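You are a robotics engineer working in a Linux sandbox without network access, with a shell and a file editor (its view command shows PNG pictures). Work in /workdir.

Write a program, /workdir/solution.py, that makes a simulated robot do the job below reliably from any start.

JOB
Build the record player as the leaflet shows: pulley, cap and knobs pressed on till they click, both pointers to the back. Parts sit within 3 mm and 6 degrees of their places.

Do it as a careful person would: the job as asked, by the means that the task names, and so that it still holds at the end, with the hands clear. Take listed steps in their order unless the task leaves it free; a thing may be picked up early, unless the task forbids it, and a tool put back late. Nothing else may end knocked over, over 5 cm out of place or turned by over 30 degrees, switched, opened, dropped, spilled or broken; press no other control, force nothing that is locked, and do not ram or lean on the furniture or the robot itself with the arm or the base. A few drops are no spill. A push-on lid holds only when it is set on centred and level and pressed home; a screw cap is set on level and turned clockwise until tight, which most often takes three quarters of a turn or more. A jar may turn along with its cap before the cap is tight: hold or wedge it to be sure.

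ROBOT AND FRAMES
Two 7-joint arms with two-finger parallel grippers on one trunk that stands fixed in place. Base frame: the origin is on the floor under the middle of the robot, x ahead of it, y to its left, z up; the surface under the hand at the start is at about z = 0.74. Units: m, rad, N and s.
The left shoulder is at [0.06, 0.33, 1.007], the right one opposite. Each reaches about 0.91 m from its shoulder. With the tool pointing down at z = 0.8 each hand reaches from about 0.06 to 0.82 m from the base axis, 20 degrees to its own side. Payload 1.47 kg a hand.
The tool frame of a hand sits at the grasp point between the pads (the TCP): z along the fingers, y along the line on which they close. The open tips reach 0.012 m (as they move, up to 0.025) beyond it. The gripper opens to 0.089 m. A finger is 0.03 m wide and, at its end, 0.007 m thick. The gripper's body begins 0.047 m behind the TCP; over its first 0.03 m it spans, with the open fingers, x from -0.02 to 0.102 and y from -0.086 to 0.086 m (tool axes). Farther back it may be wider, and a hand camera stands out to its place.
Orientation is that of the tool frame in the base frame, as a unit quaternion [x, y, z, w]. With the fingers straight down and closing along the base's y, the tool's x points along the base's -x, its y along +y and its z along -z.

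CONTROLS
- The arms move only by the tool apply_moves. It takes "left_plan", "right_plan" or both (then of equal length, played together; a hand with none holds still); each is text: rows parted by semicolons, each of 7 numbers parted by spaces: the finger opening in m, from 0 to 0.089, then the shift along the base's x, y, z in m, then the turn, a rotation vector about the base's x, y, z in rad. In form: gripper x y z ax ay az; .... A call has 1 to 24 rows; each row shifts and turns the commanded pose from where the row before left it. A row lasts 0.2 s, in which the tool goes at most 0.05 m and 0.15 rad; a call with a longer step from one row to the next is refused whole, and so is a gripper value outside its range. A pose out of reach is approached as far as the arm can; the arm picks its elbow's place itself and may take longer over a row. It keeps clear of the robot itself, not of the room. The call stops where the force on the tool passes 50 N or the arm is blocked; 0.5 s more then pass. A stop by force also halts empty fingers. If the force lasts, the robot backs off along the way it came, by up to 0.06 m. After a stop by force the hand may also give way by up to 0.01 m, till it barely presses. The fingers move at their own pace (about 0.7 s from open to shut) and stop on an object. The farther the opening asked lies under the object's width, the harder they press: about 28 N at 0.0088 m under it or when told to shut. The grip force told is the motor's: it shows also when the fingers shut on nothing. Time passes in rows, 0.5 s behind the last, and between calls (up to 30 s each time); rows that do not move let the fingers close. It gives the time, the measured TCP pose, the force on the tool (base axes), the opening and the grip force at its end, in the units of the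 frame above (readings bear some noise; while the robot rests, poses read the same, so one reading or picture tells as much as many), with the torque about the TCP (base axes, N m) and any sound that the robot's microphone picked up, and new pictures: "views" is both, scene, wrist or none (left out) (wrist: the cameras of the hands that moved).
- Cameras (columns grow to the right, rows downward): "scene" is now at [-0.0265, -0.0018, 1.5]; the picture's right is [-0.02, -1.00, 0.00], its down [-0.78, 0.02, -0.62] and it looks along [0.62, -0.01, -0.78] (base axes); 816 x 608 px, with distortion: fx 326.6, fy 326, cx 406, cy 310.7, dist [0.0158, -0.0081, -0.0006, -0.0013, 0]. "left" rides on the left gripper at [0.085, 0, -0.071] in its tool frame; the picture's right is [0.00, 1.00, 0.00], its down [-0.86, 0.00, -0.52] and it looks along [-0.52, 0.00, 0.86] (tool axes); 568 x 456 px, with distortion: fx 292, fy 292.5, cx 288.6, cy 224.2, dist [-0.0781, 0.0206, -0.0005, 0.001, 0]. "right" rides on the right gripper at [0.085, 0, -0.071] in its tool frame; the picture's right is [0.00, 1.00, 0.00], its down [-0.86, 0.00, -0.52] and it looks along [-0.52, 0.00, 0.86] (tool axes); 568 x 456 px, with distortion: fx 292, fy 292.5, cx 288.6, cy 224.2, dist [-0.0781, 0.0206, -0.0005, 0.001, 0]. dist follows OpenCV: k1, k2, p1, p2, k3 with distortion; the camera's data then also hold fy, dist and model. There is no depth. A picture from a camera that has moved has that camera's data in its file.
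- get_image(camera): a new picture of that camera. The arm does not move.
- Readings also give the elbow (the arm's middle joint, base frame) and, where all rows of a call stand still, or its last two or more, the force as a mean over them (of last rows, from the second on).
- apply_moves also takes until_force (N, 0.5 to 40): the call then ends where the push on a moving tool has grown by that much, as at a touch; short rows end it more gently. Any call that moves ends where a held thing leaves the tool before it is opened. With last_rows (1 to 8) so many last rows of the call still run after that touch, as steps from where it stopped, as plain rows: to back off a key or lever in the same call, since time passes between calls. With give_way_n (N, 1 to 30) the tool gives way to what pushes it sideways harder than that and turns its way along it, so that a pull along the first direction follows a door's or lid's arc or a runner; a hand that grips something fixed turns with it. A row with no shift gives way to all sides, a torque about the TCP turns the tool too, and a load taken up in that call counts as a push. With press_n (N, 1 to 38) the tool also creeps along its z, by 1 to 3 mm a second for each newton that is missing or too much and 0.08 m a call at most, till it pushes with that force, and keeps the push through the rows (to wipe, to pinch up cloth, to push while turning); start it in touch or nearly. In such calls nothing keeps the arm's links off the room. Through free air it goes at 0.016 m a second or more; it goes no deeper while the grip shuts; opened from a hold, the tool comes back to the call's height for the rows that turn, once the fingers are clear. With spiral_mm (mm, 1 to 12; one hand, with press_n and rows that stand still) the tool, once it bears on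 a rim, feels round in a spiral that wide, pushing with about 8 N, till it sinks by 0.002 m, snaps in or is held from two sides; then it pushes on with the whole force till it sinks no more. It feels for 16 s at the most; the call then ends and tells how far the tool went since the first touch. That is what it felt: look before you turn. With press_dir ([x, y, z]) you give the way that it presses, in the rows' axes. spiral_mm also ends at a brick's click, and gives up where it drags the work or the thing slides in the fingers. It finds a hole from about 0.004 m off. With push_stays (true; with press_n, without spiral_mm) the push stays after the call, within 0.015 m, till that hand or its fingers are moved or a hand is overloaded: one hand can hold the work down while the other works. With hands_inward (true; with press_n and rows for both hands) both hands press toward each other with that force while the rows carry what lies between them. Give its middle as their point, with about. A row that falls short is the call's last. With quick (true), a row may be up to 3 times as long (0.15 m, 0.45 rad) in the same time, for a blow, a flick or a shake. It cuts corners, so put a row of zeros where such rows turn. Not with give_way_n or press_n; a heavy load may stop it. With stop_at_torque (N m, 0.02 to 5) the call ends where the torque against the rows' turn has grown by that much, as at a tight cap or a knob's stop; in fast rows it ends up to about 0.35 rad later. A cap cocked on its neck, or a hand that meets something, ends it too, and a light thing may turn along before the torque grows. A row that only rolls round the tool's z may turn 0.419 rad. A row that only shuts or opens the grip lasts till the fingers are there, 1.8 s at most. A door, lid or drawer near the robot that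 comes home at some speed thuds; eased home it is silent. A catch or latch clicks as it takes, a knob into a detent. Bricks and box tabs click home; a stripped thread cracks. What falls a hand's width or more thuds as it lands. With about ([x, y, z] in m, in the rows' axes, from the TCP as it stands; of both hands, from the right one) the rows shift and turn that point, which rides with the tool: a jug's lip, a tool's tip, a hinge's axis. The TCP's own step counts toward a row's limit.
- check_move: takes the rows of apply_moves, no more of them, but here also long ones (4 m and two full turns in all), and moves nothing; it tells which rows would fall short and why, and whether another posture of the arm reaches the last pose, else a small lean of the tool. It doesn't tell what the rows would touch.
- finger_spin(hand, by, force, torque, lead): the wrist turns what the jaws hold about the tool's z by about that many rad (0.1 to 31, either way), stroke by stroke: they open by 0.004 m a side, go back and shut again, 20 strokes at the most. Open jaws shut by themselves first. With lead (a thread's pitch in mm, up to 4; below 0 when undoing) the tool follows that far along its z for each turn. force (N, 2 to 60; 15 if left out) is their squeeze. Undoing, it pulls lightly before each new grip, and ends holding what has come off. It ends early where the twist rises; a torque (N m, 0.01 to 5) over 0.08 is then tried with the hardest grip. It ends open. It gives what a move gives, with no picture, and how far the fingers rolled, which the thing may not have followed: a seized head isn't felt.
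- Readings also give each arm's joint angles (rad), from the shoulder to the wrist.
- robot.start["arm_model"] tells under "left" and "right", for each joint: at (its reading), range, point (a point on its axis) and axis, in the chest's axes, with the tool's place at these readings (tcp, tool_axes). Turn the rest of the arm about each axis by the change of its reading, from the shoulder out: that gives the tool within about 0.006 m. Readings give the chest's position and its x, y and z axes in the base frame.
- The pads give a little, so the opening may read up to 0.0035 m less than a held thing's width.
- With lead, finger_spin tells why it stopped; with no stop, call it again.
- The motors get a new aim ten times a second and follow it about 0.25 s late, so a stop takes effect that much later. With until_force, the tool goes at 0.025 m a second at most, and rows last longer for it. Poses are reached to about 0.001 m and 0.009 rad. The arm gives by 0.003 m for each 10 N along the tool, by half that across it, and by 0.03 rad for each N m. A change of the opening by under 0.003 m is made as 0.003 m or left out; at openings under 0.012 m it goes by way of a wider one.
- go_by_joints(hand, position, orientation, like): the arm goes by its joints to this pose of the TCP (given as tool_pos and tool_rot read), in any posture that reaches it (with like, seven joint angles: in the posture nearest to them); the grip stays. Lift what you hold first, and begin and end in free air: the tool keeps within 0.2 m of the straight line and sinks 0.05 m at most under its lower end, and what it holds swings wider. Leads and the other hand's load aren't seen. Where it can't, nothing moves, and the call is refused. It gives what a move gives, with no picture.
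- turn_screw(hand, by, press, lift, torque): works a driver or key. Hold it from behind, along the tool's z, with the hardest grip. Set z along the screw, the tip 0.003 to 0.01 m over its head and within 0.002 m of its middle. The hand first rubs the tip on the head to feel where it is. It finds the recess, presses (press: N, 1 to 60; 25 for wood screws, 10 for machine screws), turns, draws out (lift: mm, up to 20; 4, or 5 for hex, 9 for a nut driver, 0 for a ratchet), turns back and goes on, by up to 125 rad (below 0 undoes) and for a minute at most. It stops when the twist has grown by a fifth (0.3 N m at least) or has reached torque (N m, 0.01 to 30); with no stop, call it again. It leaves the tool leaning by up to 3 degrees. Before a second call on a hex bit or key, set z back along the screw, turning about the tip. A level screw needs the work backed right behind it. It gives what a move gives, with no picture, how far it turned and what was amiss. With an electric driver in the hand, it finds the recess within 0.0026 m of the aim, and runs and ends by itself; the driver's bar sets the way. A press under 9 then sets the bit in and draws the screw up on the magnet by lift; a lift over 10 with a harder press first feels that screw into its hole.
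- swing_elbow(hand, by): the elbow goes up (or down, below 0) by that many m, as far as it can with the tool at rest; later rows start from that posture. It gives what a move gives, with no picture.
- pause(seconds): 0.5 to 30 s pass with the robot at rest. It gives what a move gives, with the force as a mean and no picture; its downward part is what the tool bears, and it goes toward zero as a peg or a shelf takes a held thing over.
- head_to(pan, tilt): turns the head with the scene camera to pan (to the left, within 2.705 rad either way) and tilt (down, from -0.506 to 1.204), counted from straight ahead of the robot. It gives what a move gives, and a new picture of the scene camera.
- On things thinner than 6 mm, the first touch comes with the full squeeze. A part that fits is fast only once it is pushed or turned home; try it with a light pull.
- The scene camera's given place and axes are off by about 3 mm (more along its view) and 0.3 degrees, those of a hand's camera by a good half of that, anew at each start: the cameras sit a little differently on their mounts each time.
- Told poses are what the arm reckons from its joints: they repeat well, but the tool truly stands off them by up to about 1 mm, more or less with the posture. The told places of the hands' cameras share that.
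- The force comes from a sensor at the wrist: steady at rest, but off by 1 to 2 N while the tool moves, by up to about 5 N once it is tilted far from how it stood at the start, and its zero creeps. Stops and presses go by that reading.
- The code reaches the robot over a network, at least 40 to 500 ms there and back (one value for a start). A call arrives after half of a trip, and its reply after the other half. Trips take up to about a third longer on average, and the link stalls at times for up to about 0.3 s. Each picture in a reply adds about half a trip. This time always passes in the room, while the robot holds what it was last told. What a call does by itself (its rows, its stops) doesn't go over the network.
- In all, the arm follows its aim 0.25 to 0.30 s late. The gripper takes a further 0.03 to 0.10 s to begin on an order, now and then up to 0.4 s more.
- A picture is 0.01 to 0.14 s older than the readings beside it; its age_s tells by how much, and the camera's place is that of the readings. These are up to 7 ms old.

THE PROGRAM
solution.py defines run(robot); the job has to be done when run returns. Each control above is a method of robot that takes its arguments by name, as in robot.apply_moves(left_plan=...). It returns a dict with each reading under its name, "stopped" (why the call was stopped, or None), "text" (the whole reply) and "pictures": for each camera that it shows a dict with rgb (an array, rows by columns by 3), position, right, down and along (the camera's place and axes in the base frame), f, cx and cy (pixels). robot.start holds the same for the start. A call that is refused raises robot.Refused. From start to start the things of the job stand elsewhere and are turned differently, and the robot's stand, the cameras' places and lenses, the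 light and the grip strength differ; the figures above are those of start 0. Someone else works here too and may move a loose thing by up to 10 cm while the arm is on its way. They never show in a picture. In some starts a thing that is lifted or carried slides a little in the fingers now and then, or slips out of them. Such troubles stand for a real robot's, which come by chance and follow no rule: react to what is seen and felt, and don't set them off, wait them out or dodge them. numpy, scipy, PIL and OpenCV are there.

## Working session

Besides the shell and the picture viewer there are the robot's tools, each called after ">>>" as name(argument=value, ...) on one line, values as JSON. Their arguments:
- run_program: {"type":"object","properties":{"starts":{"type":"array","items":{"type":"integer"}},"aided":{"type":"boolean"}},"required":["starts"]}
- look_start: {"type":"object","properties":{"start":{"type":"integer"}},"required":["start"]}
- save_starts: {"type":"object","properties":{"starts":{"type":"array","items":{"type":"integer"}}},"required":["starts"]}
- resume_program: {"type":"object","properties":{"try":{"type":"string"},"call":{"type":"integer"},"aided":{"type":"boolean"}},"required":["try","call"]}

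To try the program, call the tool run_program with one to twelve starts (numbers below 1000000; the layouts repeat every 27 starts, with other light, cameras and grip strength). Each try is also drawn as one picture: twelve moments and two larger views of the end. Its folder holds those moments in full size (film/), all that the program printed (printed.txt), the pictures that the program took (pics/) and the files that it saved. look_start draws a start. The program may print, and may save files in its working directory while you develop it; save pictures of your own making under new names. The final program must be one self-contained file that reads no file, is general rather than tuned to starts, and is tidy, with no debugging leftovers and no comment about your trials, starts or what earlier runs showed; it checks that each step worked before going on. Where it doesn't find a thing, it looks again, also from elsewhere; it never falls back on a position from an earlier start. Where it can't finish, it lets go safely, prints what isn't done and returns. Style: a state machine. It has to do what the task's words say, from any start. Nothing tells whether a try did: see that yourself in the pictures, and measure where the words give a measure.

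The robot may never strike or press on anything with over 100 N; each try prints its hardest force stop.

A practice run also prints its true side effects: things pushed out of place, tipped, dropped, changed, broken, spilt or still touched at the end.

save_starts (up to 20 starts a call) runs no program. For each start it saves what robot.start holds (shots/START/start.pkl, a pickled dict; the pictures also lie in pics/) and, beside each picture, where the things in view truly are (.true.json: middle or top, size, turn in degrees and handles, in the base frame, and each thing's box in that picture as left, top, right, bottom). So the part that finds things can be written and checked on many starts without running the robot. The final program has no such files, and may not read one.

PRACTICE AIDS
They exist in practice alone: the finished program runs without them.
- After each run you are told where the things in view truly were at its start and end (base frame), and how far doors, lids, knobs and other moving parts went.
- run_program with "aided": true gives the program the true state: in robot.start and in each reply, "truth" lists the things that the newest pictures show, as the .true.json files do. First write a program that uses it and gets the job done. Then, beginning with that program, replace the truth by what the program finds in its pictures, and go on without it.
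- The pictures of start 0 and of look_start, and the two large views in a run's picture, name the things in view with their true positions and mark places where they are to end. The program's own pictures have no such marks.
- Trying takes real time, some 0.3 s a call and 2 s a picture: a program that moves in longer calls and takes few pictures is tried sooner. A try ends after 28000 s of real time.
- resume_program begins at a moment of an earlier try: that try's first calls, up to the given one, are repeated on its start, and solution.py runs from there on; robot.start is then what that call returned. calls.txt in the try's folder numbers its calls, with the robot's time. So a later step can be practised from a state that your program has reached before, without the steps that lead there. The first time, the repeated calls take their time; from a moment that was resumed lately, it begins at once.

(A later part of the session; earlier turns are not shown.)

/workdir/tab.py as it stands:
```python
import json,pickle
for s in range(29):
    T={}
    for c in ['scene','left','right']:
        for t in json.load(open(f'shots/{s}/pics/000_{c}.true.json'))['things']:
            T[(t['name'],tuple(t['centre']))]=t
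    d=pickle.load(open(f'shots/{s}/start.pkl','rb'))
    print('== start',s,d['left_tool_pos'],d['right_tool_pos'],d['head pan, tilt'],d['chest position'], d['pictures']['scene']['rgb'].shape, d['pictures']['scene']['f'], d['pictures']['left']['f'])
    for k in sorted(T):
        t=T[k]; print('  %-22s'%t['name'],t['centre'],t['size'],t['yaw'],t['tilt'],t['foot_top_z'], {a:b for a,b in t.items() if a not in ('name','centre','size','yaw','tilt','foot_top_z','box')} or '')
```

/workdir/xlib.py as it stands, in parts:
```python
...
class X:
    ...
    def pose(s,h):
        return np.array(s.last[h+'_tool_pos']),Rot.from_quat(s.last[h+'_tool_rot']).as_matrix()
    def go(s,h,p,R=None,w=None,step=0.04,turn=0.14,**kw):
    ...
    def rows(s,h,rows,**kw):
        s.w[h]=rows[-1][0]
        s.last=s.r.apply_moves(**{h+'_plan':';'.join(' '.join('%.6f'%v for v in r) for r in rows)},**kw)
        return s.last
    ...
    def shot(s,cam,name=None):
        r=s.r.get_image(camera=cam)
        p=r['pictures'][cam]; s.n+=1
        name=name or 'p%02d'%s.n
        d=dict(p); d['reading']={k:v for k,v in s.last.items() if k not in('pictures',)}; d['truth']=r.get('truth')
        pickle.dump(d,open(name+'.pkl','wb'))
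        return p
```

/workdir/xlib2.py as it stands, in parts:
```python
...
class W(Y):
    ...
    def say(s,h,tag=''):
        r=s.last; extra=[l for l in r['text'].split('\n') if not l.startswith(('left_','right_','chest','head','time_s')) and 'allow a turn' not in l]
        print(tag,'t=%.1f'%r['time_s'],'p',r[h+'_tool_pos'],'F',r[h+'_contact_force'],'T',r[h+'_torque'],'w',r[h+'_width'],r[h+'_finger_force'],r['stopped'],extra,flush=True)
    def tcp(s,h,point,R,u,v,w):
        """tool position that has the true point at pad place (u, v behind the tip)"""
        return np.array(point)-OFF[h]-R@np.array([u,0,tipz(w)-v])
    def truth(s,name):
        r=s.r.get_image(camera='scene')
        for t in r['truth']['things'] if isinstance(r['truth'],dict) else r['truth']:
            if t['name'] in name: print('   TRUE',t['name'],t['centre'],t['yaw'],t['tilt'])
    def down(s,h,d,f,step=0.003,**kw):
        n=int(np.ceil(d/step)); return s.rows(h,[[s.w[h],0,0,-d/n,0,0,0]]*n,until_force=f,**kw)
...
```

```bash
cd /workdir && python3 tab.py | head -80; cat e4.py; ls runs/005_start23; ls runs/009_start23; cat runs/009_start23/printed.txt | tail -40
```

```text
== start 0 [0.4788, 0.1064, 1.0172] [0.3995, -0.2337, 1.0932] [-0.024, 0.901] [-0.0001, 0.0001, 1.0069] (608, 816, 3) 326.6 292.0
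  counterweight          [0.707, -0.384, 0.747] [0.022, 0.021, 0.015] 171.0 0 [0.74, 0.755] 
  grey job board         [0.597, 0.025, 0.759] [0.78, 0.34, 0.039] -90.0 0 [0.74, 0.779] 
  idler cap              [0.471, 0.07, 0.756] [0.014, 0.014, 0.01] 110.0 0 [0.751, 0.76] 
  idler wheel            [0.417, -0.118, 0.752] [0.042, 0.042, 0.009] -177.0 21 [0.74, 0.764] 
  motor pulley           [0.442, 0.131, 0.757] [0.013, 0.013, 0.018] 86.0 90 [0.751, 0.764] 
  pickup arm             [0.583, -0.359, 0.757] [0.031, 0.2, 0.025] -49.0 7 [0.733, 0.782] 
  platter                [0.674, 0.316, 0.77] [0.17, 0.17, 0.038] 45.0 0 [0.751, 0.789] 
  pointer knob           [0.436, -0.024, 0.76] [0.022, 0.022, 0.018] -15.0 0 [0.751, 0.769] 
  pointer knob           [0.472, 0.24, 0.76] [0.022, 0.022, 0.018] -86.0 0 [0.751, 0.769] 
  record player plinth   [0.627, 0.025, 0.804] [0.28, 0.22, 0.106] -90.0 0 [0.751, 0.857] 
== start 1 [0.4135, 0.2082, 1.0879] [0.3589, -0.157, 1.0885] [0.112, 0.913] [-0.0001, -0.0, 1.0069] (608, 816, 3) 402.3 292.0
  counterweight          [0.542, -0.144, 0.758] [0.022, 0.021, 0.015] -31.0 0 [0.751, 0.766] 
  grey job board         [0.597, 0.125, 0.759] [0.78, 0.34, 0.039] -90.0 0 [0.74, 0.779] 
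  idler cap              [0.703, -0.154, 0.756] [0.014, 0.014, 0.01] 162.0 0 [0.751, 0.76] 
  idler wheel            [0.716, -0.057, 0.755] [0.042, 0.042, 0.009] 148.0 0 [0.751, 0.76] 
  motor pulley           [0.751, -0.314, 0.746] [0.013, 0.013, 0.018] 32.0 90 [0.74, 0.753] 
  pickup arm             [0.452, -0.078, 0.761] [0.031, 0.2, 0.025] -159.0 3 [0.744, 0.778] 
  platter                [0.685, 0.451, 0.77] [0.17, 0.17, 0.038] -67.0 0 [0.751, 0.789] 
  pointer knob           [0.414, 0.286, 0.753] [0.022, 0.022, 0.018] 103.0 37 [0.739, 0.767] 
  pointer knob           [0.547, 0.462, 0.76] [0.022, 0.022, 0.018] 166.0 0 [0.751, 0.769] 
  record player plinth   [0.627, 0.125, 0.804] [0.28, 0.22, 0.106] -90.0 0 [0.751, 0.857] 
== start 2 [0.3831, 0.0798, 1.0641] [0.3924, -0.2447, 1.0755] [-0.052, 0.892] [-0.0001, -0.0001, 1.007] (608, 816, 3) 401.6 292.0
  counterweight          [0.747, -0.298, 0.758] [0.022, 0.021, 0.015] 83.0 0 [0.751, 0.766] 
  grey job board         [0.647, 0.075, 0.759] [0.78, 0.34, 0.039] -90.0 0 [0.74, 0.779] 
  idler cap              [0.66, -0.174, 0.756] [0.014, 0.014, 0.01] 179.0 0 [0.751, 0.76] 
  idler wheel            [0.772, -0.148, 0.755] [0.042, 0.042, 0.009] 116.0 0 [0.751, 0.76] 
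  motor pulley           [0.456, -0.072, 0.746] [0.013, 0.013, 0.018] 40.0 90 [0.74, 0.753] 
  pickup arm             [0.678, -0.307, 0.754] [0.031, 0.2, 0.025] -171.0 2 [0.739, 0.77] 
  platter                [0.77, 0.317, 0.77] [0.17, 0.17, 0.038] 93.0 0 [0.751, 0.789] 
  pointer knob           [0.458, 0.176, 0.751] [0.022, 0.022, 0.018] -96.0 86 [0.735, 0.767] 
  pointer knob           [0.496, 0.083, 0.76] [0.022, 0.022, 0.018] 134.0 0 [0.751, 0.769] 
  record player plinth   [0.677, 0.075, 0.804] [0.28, 0.22, 0.106] -90.0 0 [0.751, 0.857] 
== start 3 [0.4496, 0.1098, 1.0306] [0.4107, -0.213, 1.0883] [0.037, 0.845] [0.0002, -0.0, 1.0071] (608, 816, 3) 354.4 292.0
  counterweight          [0.721, -0.4, 0.747] [0.022, 0.021, 0.015] 65.0 0 [0.74, 0.755] 
  grey job board         [0.647, 0.025, 0.759] [0.78, 0.34, 0.039] -90.0 0 [0.74, 0.779] 
  idler cap              [0.67, -0.431, 0.745] [0.014, 0.014, 0.01] 133.0 0 [0.74, 0.749] 
  idler wheel            [0.528, -0.1, 0.755] [0.042, 0.042, 0.009] -5.0 0 [0.751, 0.76] 
  motor pulley           [0.493, -0.154, 0.757] [0.013, 0.013, 0.018] -61.0 90 [0.751, 0.764] 
  pickup arm             [0.594, -0.301, 0.761] [0.031, 0.2, 0.025] -179.0 3 [0.744, 0.778] 
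  platter                [0.699, 0.383, 0.77] [0.17, 0.17, 0.038] -81.0 0 [0.751, 0.789] 
  pointer knob           [0.542, 0.217, 0.76] [0.022, 0.022, 0.018] 25.0 0 [0.751, 0.769] 
  pointer knob           [0.689, 0.222, 0.76] [0.022, 0.022, 0.018] 60.0 0 [0.751, 0.769] 
  record player plinth   [0.677, 0.025, 0.804] [0.28, 0.22, 0.106] -90.0 0 [0.751, 0.857] 
== start 4 [0.3866, 0.0578, 1.0685] [0.3702, -0.3483, 1.1171] [-0.002, 0.902] [-0.0001, 0.0001, 1.0069] (608, 816, 3) 432.6 292.0
  counterweight          [0.679, -0.296, 0.758] [0.022, 0.021, 0.015] -130.0 0 [0.751, 0.766] 
  grey job board         [0.597, -0.025, 0.759] [0.78, 0.34, 0.039] -90.0 0 [0.74, 0.779] 
  idler cap              [0.686, -0.331, 0.756] [0.014, 0.014, 0.01] -7.0 0 [0.751, 0.76] 
  idler wheel            [0.435, -0.225, 0.755] [0.042, 0.042, 0.009] -110.0 0 [0.751, 0.76] 
  motor pulley           [0.51, -0.473, 0.746] [0.013, 0.013, 0.018] 20.0 90 [0.74, 0.753] 
  pickup arm             [0.703, -0.358, 0.761] [0.031, 0.2, 0.025] -80.0 3 [0.744, 0.778] 
  platter                [0.581, 0.314, 0.77] [0.17, 0.17, 0.038] -151.0 0 [0.751, 0.789] 
  pointer knob           [0.437, 0.217, 0.76] [0.022, 0.022, 0.018] 166.0 0 [0.751, 0.769] 
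  pointer knob           [0.479, 0.018, 0.76] [0.022, 0.022, 0.018] 128.0 0 [0.751, 0.769] 
  record player plinth   [0.627, -0.025, 0.804] [0.28, 0.22, 0.106] -90.0 0 [0.751, 0.857] 
== start 5 [0.3811, 0.0911, 1.0843] [0.4022, -0.2299, 1.0389] [0.101, 0.873] [0.0001, -0.0, 1.007] (608, 816, 3) 428.3 292.0
  counterweight          [0.766, -0.192, 0.758] [0.022, 0.021, 0.015] -123.0 0 [0.751, 0.766] 
  grey job board         [0.647, -0.025, 0.759] [0.78, 0.34, 0.039] -90.0 0 [0.74, 0.779] 
  idler cap              [0.499, -0.246, 0.756] [0.014, 0.014, 0.01] -66.0 0 [0.751, 0.76] 
  idler wheel            [0.689, -0.288, 0.755] [0.042, 0.042, 0.009] -63.0 0 [0.751, 0.76] 
  motor pulley           [0.522, 0.092, 0.757] [0.013, 0.013, 0.018] -21.0 90 [0.751, 0.764] 
  pickup arm             [0.76, -0.285, 0.764] [0.031, 0.2, 0.025] -86.0 1 [0.75, 0.778] 
  platter                [0.66, 0.313, 0.77] [0.17, 0.17, 0.038] -152.0 0 [0.751, 0.789] 
  pointer knob           [0.455, 0.006, 0.749] [0.022, 0.022, 0.018] -107.0 0 [0.74, 0.758] 
  pointer knob           [0.482, 0.241, 0.76] [0.022, 0.022, 0.018] 137.0 0 [0.751, 0.769] 
  record player plinth   [0.677, -0.025, 0.804] [0.28, 0.22, 0.106] -90.0 0 [0.751, 0.857] 
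== start 6 [0.3937, 0.2442, 1.1026] [0.3765, -0.1067, 1.1237] [0.244, 0.888] [0.0001, 0.0001, 1.007] (608, 816, 3) 346.2 292.0
  counterweight          [0.634, -0.182, 0.758] [0.022, 0.021, 0.015] -11.0 0 [0.751, 0.766] 
  idler cap              [0.525, 0.215, 0.756] [0.014, 0.014, 0.01] 80.0 0 [0.751, 0.76] 
  idler wheel            [0.485, -0.023, 0.755] [0.042, 0.042, 0.009] -126.0 0 [0.751, 0.76] 
  motor pulley           [0.565, -0.197, 0.757] [0.013, 0.013, 0.018] -139.0 90 [0.751, 0.764] 
  pickup arm             [0.516, 0.045, 0.761] [0.031, 0.2, 0.025] -173.0 3 [0.744, 0.778] 
  platter                [0.717, 0.451, 0.77] [0.17, 0.17, 0.038] 66.0 0 [0.751, 0.789] 
  pointer knob           [0.458, 0.256, 0.749] [0.022, 0.022, 0.018] 163.0 0 [0.74, 0.758] 
  pointer knob           [0.499, 0.425, 0.76] [0.022, 0.022, 0.018] -38.0 0 [0.751, 0.769] 
  record player plinth   [0.677, 0.125, 0.804] [0.28, 0.22, 0.106] -90.0 0 [0.751, 0.857] 
== start 7 [0.3623, 0.1497, 1.0813] [0.4351, -0.2311, 1.0511] [0.269, 1.051] [-0.0001, 0.0001, 1.0071] (608, 816, 3) 324.5 292.0
  counterweight          [0.518, -0.141, 0.758] [0.022, 0.021, 0.015] -88.0 0 [0.751, 0.766] 
  grey job board         [0.397, 0.125, 0.759] [0.78, 0.34, 0.039] -90.0 0 [0.74, 0.779] 
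  idler cap              [0.519, -0.075, 0.756] [0.014, 0.014, 0.01] 122.0 0 [0.751, 0.76] 
def run(robot):
    x=W(robot); h='right'; rad=np.radians
    x.grip(h,0.024)
    R=tool(rad(0)); p=x.tcp(h,[0.4942,-0.14,0.811],R,0,-0.002,0.013)
    x.go(h,p+[0,0,0.06],R); x.go(h,p+[0,0,0.02],R); x.shot(h,'pre'); x.go(h,p); x.say(h,'down'); x.grip(h,0); x.say(h,'closed'); x.up(h,0.07); x.shot(h,'held')
    R=tool(rad(45)); p=x.tcp(h,[0.482,0.068,0.827],R,0,-0.002,0.013)
    x.go(h,p+[0,0,0.05],R); x.go(h,p+[0,0,0.004],R); x.shot(h,'hover'); print('level',p)
    for o in ((3,0),(2,0),(1.3,0),(0,0),(-1.3,0),(-2,0),(0,2),(0,-2)):
        q=p+R@np.array([o[0],o[1],0])*1e-3
        x.go(h,q+[0,0,0.003],R); x.go(h,q+[0,0,0.003],R); x.say(h,'  over %s'%(o,)); x.down(h,0.012,3,0.0015); x.say(h,'  probe depth %.1f'%(1e3*(p[2]-x.pose(h)[0][2])))
        p1=x.pose(h)[0]; x.go(h,[p1[0],p1[1],p[2]+0.003])
    x.shot(h,'after')
    x.go(h,p+[0,0,0.003],R); x.down(h,0.012,3,0.0015); x.say(h,'in')
    for k in range(8):
        x.rows(h,[[0,0,0,-0.0015,0,0,0]]); x.say(h,'press depth %.1f'%(1e3*(p[2]-x.pose(h)[0][2])))
        if x.last[h+'_contact_force'][2]>30: break
    x.truth(['motor pulley']); x.shot(h,'pressed')
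arm-90.pkl
arm0.pkl
arm90.pkl
calls.txt
cap.pkl
cw0.pkl
cw1.pkl
film
film.png
idler.pkl
knob.pkl
knobl0.pkl
knobl1.pkl
motor-90.pkl
motor0.pkl
motor90.pkl
motortop.pkl
pics
pillar-90.pkl
pillar0.pkl
pillar90.pkl
pillartop.pkl
platter.pkl
printed.txt
pul0.pkl
pul1.pkl
pul2.pkl
rest-90.pkl
rest0.pkl
rest90.pkl
solution.py
speed90.pkl
speedtop.pkl
top.pkl
voltop.pkl
after.pkl
calls.txt
film
film.png
held.pkl
hover.pkl
pics
pre.pkl
pressed.pkl
printed.txt
solution.py
down t=46.6 p [0.4954, -0.1395, 0.8376] F [0.4, 0.0, 0.1] T [0.01, 0.05, 0.0] w 0.0236 0.1 None []
closed t=47.6 p [0.4952, -0.1396, 0.8373] F [0.2, 0.0, -0.1] T [0.0, 0.03, 0.0] w 0.0136 22.1 None []
level [0.4827     0.0689     0.85367767]
  over (3, 0) t=53.8 p [0.4851, 0.0709, 0.8571] F [0.1, 0.3, -0.4] T [-0.04, 0.03, 0.0] w 0.0136 22.0 None []
  probe depth 0.5 t=55.3 p [0.4853, 0.0709, 0.8532] F [0.3, 0.3, 0.3] T [-0.02, 0.03, 0.0] w 0.0136 22.2 stopped in row 4 (right hand): the force on the tool changed by as much as was asked; the commanded pose now lies on the row's line, as far along as the tool got ["stopped in row 4 (right hand): the force on the tool changed by as much as was asked; the commanded pose now lies on the row's line, as far along as the tool got"]
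  over (2, 0) t=57.9 p [0.4841, 0.0709, 0.8572] F [0.3, 0.0, -0.4] T [0.0, 0.04, -0.01] w 0.0136 22.0 None []
  probe depth 0.4 t=59.6 p [0.4842, 0.0712, 0.8533] F [0.1, -0.1, 0.5] T [-0.03, 0.06, 0.0] w 0.0136 21.3 stopped in row 5 (right hand): the force on the tool changed by as much as was asked; the commanded pose now lies on the row's line, as far along as the tool got ["stopped in row 5 (right hand): the force on the tool changed by as much as was asked; the commanded pose now lies on the row's line, as far along as the tool got"]
  over (1.3, 0) t=62.2 p [0.4833, 0.0697, 0.8566] F [0.2, 0.2, -0.3] T [-0.02, 0.03, 0.0] w 0.0136 21.8 None []
  probe depth 2.0 t=64.0 p [0.4832, 0.0693, 0.8517] F [-0.1, -0.1, -0.1] T [-0.02, 0.01, 0.01] w 0.0136 21.8 stopped in row 6 (right hand): the force on the tool changed by as much as was asked; the commanded pose now lies on the row's line, as far along as the tool got ["stopped in row 6 (right hand): the force on the tool changed by as much as was asked; the commanded pose now lies on the row's line, as far along as the tool got"]
  over (0, 0) t=66.6 p [0.4821, 0.0683, 0.857] F [0.1, 0.3, -0.5] T [-0.04, 0.02, 0.0] w 0.0136 22.5 None []
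  probe depth 9.3 t=68.9 p [0.4828, 0.0687, 0.8444] F [0.3, 0.0, -0.2] T [0.02, 0.03, 0.01] w 0.0136 22.2 None []
  over (-1.3, 0) t=71.6 p [0.4816, 0.0675, 0.8571] F [0.0, 0.1, -0.3] T [-0.02, 0.01, 0.0] w 0.0132 21.9 None []
  probe depth 6.0 t=73.8 p [0.4821, 0.0682, 0.8477] F [1.0, 1.2, -0.3] T [0.01, 0.03, 0.0] w 0.0132 21.6 stopped in row 8 (right hand): the force on the tool changed by as much as was asked; the commanded pose now lies on the row's line, as far along as the tool got ["stopped in row 8 (right hand): the force on the tool changed by as much as was asked; the commanded pose now lies on the row's line, as far along as the tool got"]
  over (-2, 0) t=76.4 p [0.4821, 0.0676, 0.8568] F [0.4, -0.1, -0.3] T [0.01, 0.06, 0.0] w 0.0132 21.9 None []
  probe depth 9.1 t=78.6 p [0.4822, 0.0682, 0.8446] F [0.6, 0.6, -0.5] T [-0.02, 0.04, 0.01] w 0.0132 22.0 None []
  over (0, 2) t=81.2 p [0.4842, 0.0668, 0.8563] F [0.1, 0.1, -0.4] T [-0.02, 0.02, 0.0] w 0.0132 21.6 None []
  probe depth 0.4 t=82.8 p [0.4845, 0.0674, 0.8533] F [0.1, 0.1, 0.0] T [-0.02, 0.02, 0.01] w 0.0132 22.3 stopped in row 5 (right hand): the force on the tool changed by as much as was asked; the commanded pose now lies on the row's line, as far along as the tool got ["stopped in row 5 (right hand): the force on the tool changed by as much as was asked; the commanded pose now lies on the row's line, as far along as the tool got"]
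  over (0, -2) t=85.3 p [0.4816, 0.0704, 0.8565] F [0.1, 0.1, -0.2] T [0.0, 0.01, 0.0] w 0.0132 21.7 None []
  probe depth 0.4 t=87.0 p [0.4812, 0.0706, 0.8533] F [0.1, 0.0, 0.3] T [-0.03, 0.04, 0.01] w 0.0132 22.3 stopped in row 5 (right hand): the force on the tool changed by as much as was asked; the commanded pose now lies on the row's line, as far along as the tool got ["stopped in row 5 (right hand): the force on the tool changed by as much as was asked; the commanded pose now lies on the row's line, as far along as the tool got"]
in t=90.6 p [0.4832, 0.0698, 0.8531] F [0.0, 0.0, 0.1] T [-0.04, 0.04, 0.0] w 0.0132 21.5 stopped in row 5 (right hand): the force on the tool changed by as much as was asked; the commanded pose now lies on the row's line, as far along as the tool got ["stopped in row 5 (right hand): the force on the tool changed by as much as was asked; the commanded pose now lies on the row's line, as far along as the tool got"]
press depth 0.6 t=91.4 p [0.4832, 0.0698, 0.8531] F [-0.5, -0.4, 2.1] T [-0.06, 0.04, 0.01] w 0.0132 21.7 None []
press depth 0.6 t=92.3 p [0.4832, 0.0698, 0.8531] F [-1.7, -1.7, 5.6] T [-0.08, 0.09, 0.0] w 0.0132 22.1 None []
press depth 0.7 t=93.1 p [0.4832, 0.0697, 0.853] F [-2.4, -2.6, 7.4] T [-0.07, 0.1, 0.01] w 0.0132 21.9 None []
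press depth 0.8 t=94.0 p [0.4832, 0.0698, 0.8529] F [-3.3, -3.4, 10.2] T [-0.14, 0.15, 0.0] w 0.0132 22.2 None []
press depth 1.1 t=94.9 p [0.4833, 0.0699, 0.8526] F [-3.9, -3.9, 11.7] T [-0.15, 0.16, -0.01] w 0.0132 22.0 None []
press depth 1.9 t=95.7 p [0.4833, 0.0701, 0.8518] F [-2.4, -2.3, 12.1] T [-0.1, 0.19, 0.0] w 0.0128 21.8 None []
press depth 2.2 t=96.6 p [0.4835, 0.0702, 0.8515] F [-3.6, -4.5, 14.5] T [-0.18, 0.16, 0.0] w 0.0128 22.1 None []
press depth 2.4 t=97.4 p [0.4835, 0.0702, 0.8513] F [-3.6, -4.2, 15.5] T [-0.14, 0.15, -0.01] w 0.0128 21.6 None []
   TRUE motor pulley [0.483, 0.07, 0.835] -45.0 7Traceback (most recent call last):
  File "/workdir/tab.py", line 10, in <module>
    t=T[k]; print('  %-22s'%t['name'],t['centre'],t['size'],t['yaw'],t['tilt'],t['foot_top_z'], {a:b for a,b in t.items() if a not in ('name','centre','size','yaw','tilt','foot_top_z','box')} or '')
            ~~~~~^^^^^^^^^^^^^^^^^^^^^^^^^^^^^^^^^^^^^^^^^^^^^^^^^^^^^^^^^^^^^^^^^^^^^^^^^^^^^^^^^^^^^^^^^^^^^^^^^^^^^^^^^^^^^^^^^^^^^^^^^^^^^^^^^^^^^^^^^^^^^^^^^^^^^^^^^^^^^^^^^^^^^^^^^^^^^^^^^^^^^
BrokenPipeError: [Errno 32] Broken pipe
```

View /workdir/start0/pics/000_scene.png

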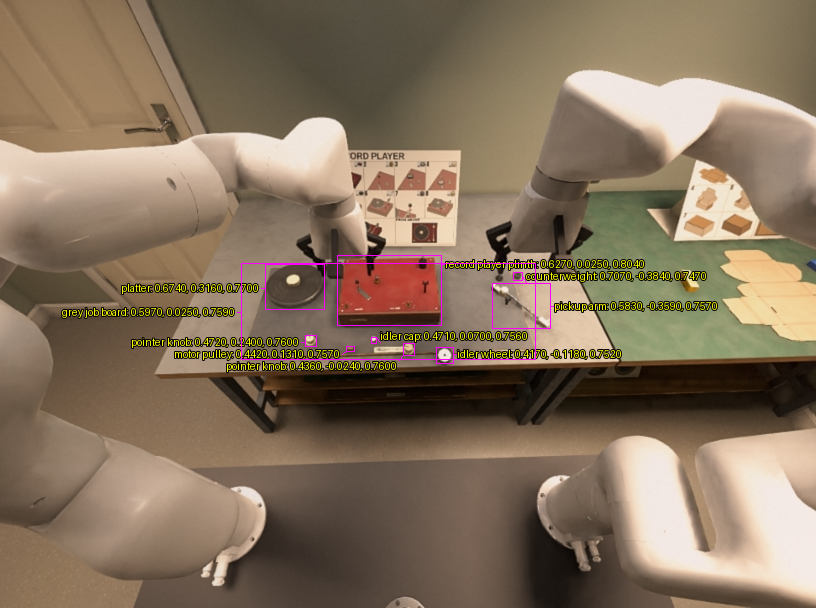

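```bash
cd /workdir && cat pm.py && python3 pm.py v/a.png 3 1 runs/005_start23 arm-90 arm0 arm90 platter top idler && python3 tab.py | grep -A11 "start 23 " ; cat runs/005_start23/printed.txt | head -50; ls runs/004_start23
```

```text
import sys,pickle
from PIL import Image, ImageDraw
def pm(files,out,cols=2,scale=1.6):
    ims=[]
    for f in files:
        im=Image.fromarray(pickle.load(open(f,'rb'))['rgb'])
        if im.size==(568,456): im=im.rotate(180)
        im=im.resize((int(im.width*scale),int(im.height*scale)),Image.LANCZOS)
        ImageDraw.Draw(im).text((4,4),f.split('/')[-1],fill=(0,255,255))
        ims.append(im)
    w=max(i.width for i in ims);h=max(i.height for i in ims)
    rows=(len(ims)+cols-1)//cols
    W=Image.new('RGB',(w*min(cols,len(ims)),h*rows))
    for k,im in enumerate(ims): W.paste(im,((k%cols)*w,(k//cols)*h))
    W.save(out)
if __name__=='__main__':
    pm([sys.argv[4]+'/'+n+'.pkl' for n in sys.argv[5:]],sys.argv[1],int(sys.argv[2]),float(sys.argv[3]))
== start 23 [0.4624, 0.0188, 1.0244] [0.4669, -0.3976, 1.086] [-0.072, 1.021] [0.0, 0.0, 1.0072] (608, 816, 3) 403.3 292.0
  counterweight          [0.547, -0.429, 0.75] [0.022, 0.021, 0.015] 3.0 90 [0.737, 0.764] 
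  grey job board         [0.447, -0.025, 0.759] [0.78, 0.34, 0.039] -90.0 0 [0.74, 0.779] 
  idler cap              [0.308, 0.045, 0.756] [0.014, 0.014, 0.01] -6.0 0 [0.751, 0.76] 
  idler wheel            [0.601, -0.227, 0.755] [0.042, 0.042, 0.009] -16.0 0 [0.751, 0.76] 
  motor pulley           [0.551, -0.273, 0.757] [0.013, 0.013, 0.018] 152.0 90 [0.751, 0.764] 
  pickup arm             [0.347, -0.377, 0.761] [0.031, 0.2, 0.025] 66.0 3 [0.744, 0.778] 
  platter                [0.491, 0.308, 0.77] [0.17, 0.17, 0.038] -77.0 0 [0.751, 0.789] 
  pointer knob           [0.263, 0.128, 0.751] [0.022, 0.022, 0.018] 91.0 90 [0.736, 0.766] 
  pointer knob           [0.309, 0.28, 0.76] [0.022, 0.022, 0.018] -19.0 0 [0.751, 0.769] 
  record player leaflet  [0.807, -0.04, 0.873] [0.42, 0.193, 0.265] -96.0 0 [0.74, 1.005] 
  record player plinth   [0.477, -0.025, 0.804] [0.28, 0.22, 0.106] -90.0 0 [0.751, 0.857] 
top [ 0.415 -0.025  0.954]
pillar0 [ 0.548 -0.135  0.879]
rest0 [ 0.443 -0.135  0.879]
arm0 [ 0.338 -0.392  0.878]
pillar90 [ 0.555 -0.142  0.879]
rest90 [ 0.45  -0.142  0.879]
arm90 [ 0.362 -0.386  0.878]
pillar-90 [ 0.555 -0.128  0.879]
rest-90 [ 0.45  -0.128  0.879]
arm-90 [ 0.332 -0.368  0.878]
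pillartop [ 0.499 -0.135  0.839]
idler [ 0.579 -0.19   0.802]
cw0 [ 0.501 -0.429  0.787]
cw1 [ 0.547 -0.383  0.787]
pul0 [ 0.511 -0.25   0.794]
pul1 [ 0.574 -0.233  0.794]
pul2 [ 0.591 -0.296  0.794]
motor0 [0.474 0.05  0.869]
motor90 [0.47  0.054 0.869]
motor-90 [0.47  0.046 0.869]
motortop [0.414 0.05  0.829]
speedtop [0.334 0.085 0.814]
speed90 [0.39  0.085 0.861]
voltop [ 0.334 -0.07   0.814]
knob [0.263 0.28  0.797]
knobl0 [0.263 0.085 0.798]
knobl1 [0.263 0.171 0.798]
cap [ 0.308 -0.001  0.793]
platter [0.491 0.309 0.88 ]
calls.txt
film
film.png
p01.pkl
p02.pkl
p03.pkl
p04.pkl
p05.pkl
p06.pkl
p07.pkl
pics
printed.txt
solution.py
```

View /workdir/v/a.png

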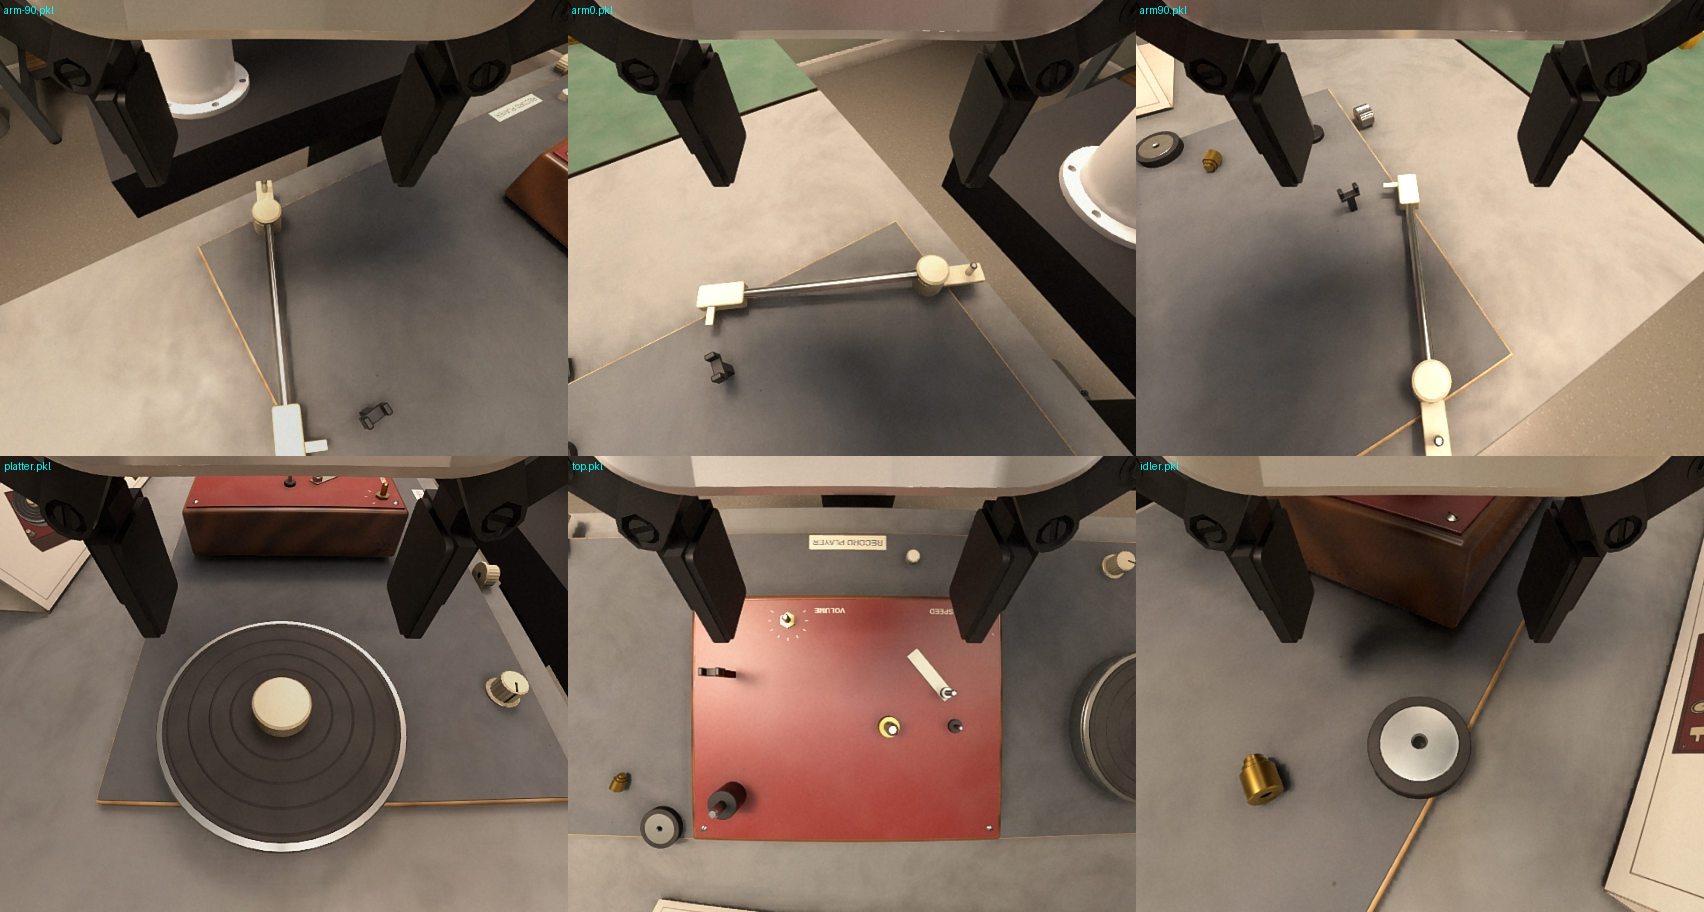

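```bash
cd /workdir && cut -c1-150 runs/009_start23/calls.txt | sed -n 25,48p
cat > e5.py <<'EOF'
def run(robot):
    x=W(robot); h='right'; rad=np.radians; x.w[h]=0
    cmd=np.zeros(3); p0=x.pose(h)[0]
    def mv(d,n=1,tag='',still=0):
        nonlocal cmd
        cmd=cmd+np.array(d)*1e-3
        x.rows(h,[[0]+list(np.array(d)*1e-3/n)+[0,0,0]]*n+[[0]*7]*still)
        p,R=x.pose(h); print(tag,d,'t=%.1f'%x.last['time_s'],'err',np.round((p-p0-cmd)*1e3,1),'rot',np.round(Rot.from_matrix(R@R0.T).as_rotvec()*1e3,1),flush=True)
    R0=x.pose(h)[1]
    mv([0,0,10]); mv([0,0,0]); mv([0,0,0],still=4)
    for k in range(4): mv([0.5,0,0])
    for k in range(4): mv([-0.5,0,0])
    for k in range(3): mv([0,0.7,0])
    for k in range(3): mv([0,-0.7,0])
    mv([0,0,-6],3); mv([0,0,6]); mv([0,0,-6],3); mv([1,0,6]); mv([0,0,-6],3); mv([-1,0.5,6]); mv([0,0,-6],3);  mv([0,-0.5,6]); mv([0,0,-6],3)
    mv([10,0,0]); mv([-10,0,0]); mv([-10,0,0]); mv([10,0,0]); mv([0,0,-2],2);mv([0,0,-2],2)
    p=x.tcp(h,[0.482,0.068,0.827],R0,0,-0.002,0.013)
    x.go(h,p+[0.002,0.001,0.003]); x.down(h,0.012,2,0.0015); x.say(h,'touch')
    x.rows(h,[[0]*7]*3,press_n=12,spiral_mm=4); x.say(h,'spiral depth %.1f'%(1e3*(p[2]-x.pose(h)[0][2]))); print(x.last['text']); print({k:v for k,v in x.last.items() if k not in('pictures','text','truth')})
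    x.truth(['motor pulley'])
    for k in range(10):
        x.rows(h,[[0,0,0,-0.0015,0,0,0]]); x.say(h,'press depth %.1f'%(1e3*(p[2]-x.pose(h)[0][2])))
        if x.last[h+'_contact_force'][2]>28: break
    x.truth(['motor pulley']); x.shot(h,'pressed')
EOF
cat kin.py xlib.py xlib2.py e5.py > solution.py
```

```text
25 35.6 s apply_moves
26 36.9 s apply_moves
27 41.1 s go_by_joints
28 42.2 s apply_moves
29 42.3 s get_image
30 43.6 s apply_moves
31 44.5 s apply_moves
32 45.5 s apply_moves
33 45.7 s get_image
34 46.6 s apply_moves
35 47.6 s apply_moves
36 48.7 s apply_moves
37 48.8 s get_image
38 50.7 s apply_moves
39 51.8 s apply_moves
40 51.9 s get_image
41 52.8 s apply_moves
42 53.8 s apply_moves
43 55.3 s apply_moves
44 56.2 s apply_moves
45 57.0 s apply_moves
46 57.9 s apply_moves
47 59.6 s apply_moves
48 60.4 s apply_moves
```

>>> resume_program(try="runs/009_start23", call=40, aided=true)

```text
start 23: the program ran to its end; ended at 99 s after 48 calls; force stops 0; side effects: player pulley is still touched; picture: runs/010_start23/film.png
truly, at the start (base frame, m): idler wheel middle [0.601, -0.227, 0.755], turned -16.0 degrees; platter middle [0.491, 0.308, 0.77], turned -77.0 degrees; pickup arm middle [0.347, -0.377, 0.761], turned 66.0 degrees; counterweight middle [0.547, -0.429, 0.75], turned 3.0 degrees; motor pulley middle [0.551, -0.273, 0.757], turned 152.0 degrees; idler cap middle [0.308, 0.045, 0.756], turned -6.0 degrees; pointer knob middle [0.309, 0.28, 0.76], turned -19.0 degrees; pointer knob middle [0.263, 0.128, 0.751], turned 91.0 degrees; record player plinth middle [0.477, -0.025, 0.804], turned -90.0 degrees; grey job board middle [0.447, -0.025, 0.759], turned -90.0 degrees; record player leaflet middle [0.807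, -0.04, 0.873], turned -96.0 degrees
truly, at the end (base frame, m): idler wheel middle [0.601, -0.227, 0.755], turned -16.0 degrees; platter middle [0.491, 0.308, 0.77], turned -77.0 degrees; pickup arm middle [0.347, -0.377, 0.761], turned 66.0 degrees; counterweight middle [0.547, -0.429, 0.75], turned 3.0 degrees; motor pulley middle [0.482, 0.068, 0.824], turned -45.0 degrees; idler cap middle [0.308, 0.045, 0.756], turned -6.0 degrees; pointer knob middle [0.309, 0.28, 0.76], turned -19.0 degrees; pointer knob middle [0.263, 0.128, 0.751], turned 91.0 degrees; record player plinth middle [0.477, -0.025, 0.804], turned -90.0 degrees; grey job board middle [0.447, -0.025, 0.759], turned -90.0 degrees; record player leaflet middle [0.807, -0.04, 0.873], turned -96.0 degrees
 held from two sides; the commanded pose is now the measured one', 'time_s': 90.2, 'left_tool_pos': [0.2499, 0.5001, 1.0995], 'left_tool_rot': [1.0, -0.001, 0.002, 0.001], 'left_contact_force': [-0.1, 0.2, 0.0], 'left_mean force': [0.02, 0.19, -0.05], 'left_torque': [-0.03, -0.02, 0.0], 'left_width': 0.0888, 'left_finger_force': 0.0, 'left_joint angles': [-0.679, -0.749, -0.033, 2.286, -0.019, 1.604, -0.707], 'left_elbow': [-0.0659, 0.2299, 1.257], 'right_tool_pos': [0.4828, 0.0688, 0.8419], 'right_tool_rot': [0.924, 0.383, 0.004, -0.002], 'right_contact_force': [0.1, 0.2, 2.0], 'right_mean force': [-1.28, -0.44, 6.29], 'right_torque': [-0.03, 0.03, 0.0], 'right_width': 0.0128, 'right_finger_force': 21.4, 'right_joint angles': [0.609, 0.504, 0.171, 1.74, -0.103, 0.897, 0.035], 'right_elbow': [0.208, -0.2159, 1.2391], "right joints allow a turn about the tool's z of": [3.665, -3.491], 'the right tool went since the first touch': [-0.0023, -0.0021, -0.0109], 'chest position': [0.0, 0.0, 1.0072],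 'chest axes': [[1.0, 0.0, 0.0], [0.0, 1.0, 0.0], [0.0, 0.0, 1.0]], 'head pan, tilt': [-0.072, 1.021], 'stopped in row 3 (right hand)': 'it sank and bears again, or is held from two sides; the commanded pose is now the measured one'}
   TRUE motor pulley [0.482, 0.068, 0.825] -46.0 3
press depth 12.0 t=91.2 p [0.4829, 0.0689, 0.8417] F [-1.0, -0.7, 3.9] T [-0.01, 0.0, -0.01] w 0.0128 21.5 None []
press depth 12.0 t=92.1 p [0.4829, 0.0689, 0.8417] F [-1.9, -1.7, 5.9] T [-0.03, 0.01, 0.0] w 0.0128 21.8 None []
press depth 12.1 t=93.0 p [0.4829, 0.069, 0.8416] F [-3.0, -2.9, 8.9] T [-0.07, 0.06, 0.0] w 0.0128 22.0 None []
press depth 12.1 t=93.8 p [0.4829, 0.069, 0.8416] F [-3.8, -3.9, 10.8] T [-0.05, 0.08, 0.01] w 0.0128 21.9 None []
press depth 12.2 t=94.7 p [0.4829, 0.069, 0.8415] F [-5.1, -5.1, 14.0] T [-0.1, 0.12, 0.0] w 0.0128 22.1 None []
press depth 12.5 t=95.5 p [0.4831, 0.0692, 0.8412] F [-5.4, -5.3, 14.9] T [-0.11, 0.12, 0.0] w 0.0128 21.8 None []
press depth 13.0 t=96.4 p [0.4835, 0.0693, 0.8407] F [-5.6, -5.6, 16.0] T [-0.14, 0.16, 0.0] w 0.0128 21.5 None []
press depth 13.5 t=97.2 p [0.4837, 0.0694, 0.8402] F [-5.5, -4.6, 17.3] T [-0.15, 0.19, 0.0] w 0.0128 22.5 None []
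press depth 16.2 t=98.1 p [0.484, 0.0701, 0.8375] F [-4.0, -2.8, 14.5] T [-0.13, 0.17, 0.0] w 0.0128 22.4 None ['heard: snap']
press depth 16.3 t=99.0 p [0.484, 0.0702, 0.8374] F [-4.7, -5.0, 17.3] T [-0.14, 0.17, 0.0] w 0.0128 22.2 None []
   TRUE motor pulley [0.482, 0.068, 0.824] -45.0 0
```

```bash
cd /workdir && head -c 5200 runs/010_start23/printed.txt
```

```text
 [0, 0, 10] t=52.8 err [-0.5  0.6 -0.9] rot [0. 0. 0.]
 [0, 0, 0] t=53.7 err [-0.5  0.6 -0.8] rot [0. 0. 0.]
 [0, 0, 0] t=55.4 err [-0.5  0.6 -0.8] rot [0. 0. 0.]
 [0.5, 0, 0] t=56.2 err [ 0.   0.9 -0.6] rot [0. 0. 0.]
 [0.5, 0, 0] t=57.0 err [-0.5  0.7 -0.8] rot [0. 0. 0.]
 [0.5, 0, 0] t=57.9 err [-1.   0.7 -0.8] rot [0. 0. 0.]
 [0.5, 0, 0] t=58.8 err [-0.2  0.6 -0.8] rot [0. 0. 0.]
 [-0.5, 0, 0] t=59.6 err [ 0.2  0.6 -0.8] rot [0. 0. 0.]
 [-0.5, 0, 0] t=60.5 err [-0.7  0.6 -0.9] rot [0. 0. 0.]
 [-0.5, 0, 0] t=61.4 err [ 0.   0.6 -0.8] rot [0. 0. 0.]
 [-0.5, 0, 0] t=62.2 err [-0.5  0.7  0.1] rot [0. 0. 0.]
 [0, 0.7, 0] t=63.1 err [-0.3  0.   0.1] rot [0. 0. 0.]
 [0, 0.7, 0] t=64.0 err [-0.3  0.4  0. ] rot [0. 0. 0.]
 [0, 0.7, 0] t=64.8 err [-0.3  0.7 -0.3] rot [0. 0. 0.]
 [0, -0.7, 0] t=65.7 err [ 0.   0.1 -0.5] rot [0. 0. 0.]
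 [0, -0.7, 0] t=66.5 err [-0.1  0.9 -0.3] rot [0. 0. 0.]
 [0, -0.7, 0] t=67.4 err [-0.2  0.3 -0.3] rot [0. 0. 0.]
 [0, 0, -6] t=68.6 err [-0.2  0.7 -0.7] rot [0. 0. 0.]
 [0, 0, 6] t=69.5 err [-0.1  0.5  0.2] rot [0. 0. 0.]
 [0, 0, -6] t=70.8 err [-0.1  0.6 -0.5] rot [0. 0. 0.]
 [1, 0, 6] t=71.6 err [-0.1  0.3  0.1] rot [0. 0. 0.]
 [0, 0, -6] t=72.9 err [-0.1  0.2 -0.3] rot [0. 0. 0.]
 [-1, 0.5, 6] t=73.8 err [-0.5  1.  -0.3] rot [0. 0. 0.]
 [0, 0, -6] t=75.0 err [-0.3  0.7 -0.9] rot [0. 0. 0.]
 [0, -0.5, 6] t=75.9 err [-0.5  0.2 -0.8] rot [0. 0. 0.]
 [0, 0, -6] t=77.2 err [-0.3  0.  -0.6] rot [0. 0. 0.]
 [10, 0, 0] t=78.0 err [-0.5  0.8  0.1] rot [0. 0. 0.]
 [-10, 0, 0] t=78.9 err [-0.5 -0.4 -0.7] rot [-2.6  1.1 -0. ]
 [-10, 0, 0] t=79.7 err [-0.7  0.2 -0.8] rot [0. 0. 0.]
 [10, 0, 0] t=80.6 err [-0.4  0.6 -0.5] rot [ 0.  -0.  -1.8]
 [0, 0, -2] t=81.7 err [-0.3  0.3 -0.8] rot [0. 0. 0.]
 [0, 0, -2] t=82.7 err [-0.4  0.6 -0.8] rot [0. 0. 0.]
touch t=85.2 p [0.4849, 0.0699, 0.853] F [0.0, 0.1, 0.3] T [-0.02, 0.03, 0.0] w 0.0136 21.8 stopped in row 5 (right hand): the force on the tool changed by as much as was asked; the commanded pose now lies on the row's line, as far along as the tool got ["stopped in row 5 (right hand): the force on the tool changed by as much as was asked; the commanded pose now lies on the row's line, as far along as the tool got"]
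spiral depth 11.8 t=90.2 p [0.4828, 0.0688, 0.8419] F [0.1, 0.2, 2.0] T [-0.03, 0.03, 0.0] w 0.0128 21.4 stopped in row 3 (right hand): it sank and bears again, or is held from two sides; the commanded pose is now the measured one ['the right tool went since the first touch: [-0.0023, -0.0021, -0.0109]', 'stopped in row 3 (right hand): it sank and bears again, or is held from two sides; the commanded pose is now the measured one']
time_s: 90.2
left_tool_pos: [0.2499, 0.5001, 1.0995]
left_tool_rot: [1.0, -0.001, 0.002, 0.001]
left_contact_force: [-0.1, 0.2, 0.0]
left_mean force: [0.02, 0.19, -0.05]
left_torque: [-0.03, -0.02, 0.0]
left_width: 0.0888
left_finger_force: 0.0
left_joint angles: [-0.679, -0.749, -0.033, 2.286, -0.019, 1.604, -0.707]
left_elbow: [-0.0659, 0.2299, 1.257]
right_tool_pos: [0.4828, 0.0688, 0.8419]
right_tool_rot: [0.924, 0.383, 0.004, -0.002]
right_contact_force: [0.1, 0.2, 2.0]
right_mean force: [-1.28, -0.44, 6.29]
right_torque: [-0.03, 0.03, 0.0]
right_width: 0.0128
right_finger_force: 21.4
right_joint angles: [0.609, 0.504, 0.171, 1.74, -0.103, 0.897, 0.035]
right_elbow: [0.208, -0.2159, 1.2391]
right joints allow a turn about the tool's z of: [3.665, -3.491]
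the right tool went since the first touch: [-0.0023, -0.0021, -0.0109]
chest position: [0.0, 0.0, 1.0072]
chest axes: [[1.0, 0.0, 0.0], [0.0, 1.0, 0.0], [0.0, 0.0, 1.0]]
head pan, tilt: [-0.072, 1.021]
stopped in row 3 (right hand): it sank and bears again, or is held from two sides; the commanded pose is now the measured one
{'stopped': 'stopped in row 3 (right hand): it sank and bears again, or is held from two sides; the commanded pose is now the measured one', 'time_s': 90.2, 'left_tool_pos': [0.2499, 0.5001, 1.0995], 'left_tool_rot': [1.0, -0.001, 0.002, 0.001], 'left_contact_force': [-0.1, 0.2, 0.0], 'left_mean force': [0.02, 0.19, -0.05], 'left_torque': [-0.03, -0.02, 0.0], 'left_width': 0.0888, 'left_finger_force': 0.0, 'left_joint angles': [-0.679, -0.749, -0.033, 2.286, -0.019, 1.604, -0.707], 'left_elbow': [-0.0659, 0.2299, 1.257], 'right_tool_pos': [0.4828, 0.0688, 0.8419], 'right_tool_rot': [0.924, 0.383, 0.004, -0.002], 'right_contact_force': [0.1, 0.2, 2.0], 'right_mean force': [-1.28, -0.44, 6.29], 'right_torque': [-0.03, 0.03, 0.0], 'right_width': 0.0128, 'right_finger_force': 21.4, 'right_joint angles': [0.609, 0.504, 0.171, 1.74, -0.103, 0.897, 0.035], 'right_elbow': [0.208, -0.2159, 1.2391], "right joints allow a turn about the tool's z of": [3.665, -3.491], 'the right tool went since the first touch': [-0.0023, -0.0021, -0.0109], 'chest position': [0.0, 0.0, 1.0072], 'chest axes': [[1.0, 0.0, 0.0], [0.0, 1.0, 0.0], [0.0, 0.0, 1.0]], 'head pan, tilt': [-0.072, 1.021], 'stopped in row 3 (right hand)': 'it sank and bears again, or is held from two sides; the commanded pose is now the measured one'}
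   TRUE motor pulley [0.482, 0.068, 0.825] -46.0 3
press depth 12.0 t=91.2 p [0.4829, 0.0689, 0.8417] F [-1.0, -0.7, 3.9] T [-0.01, 0.0,
```

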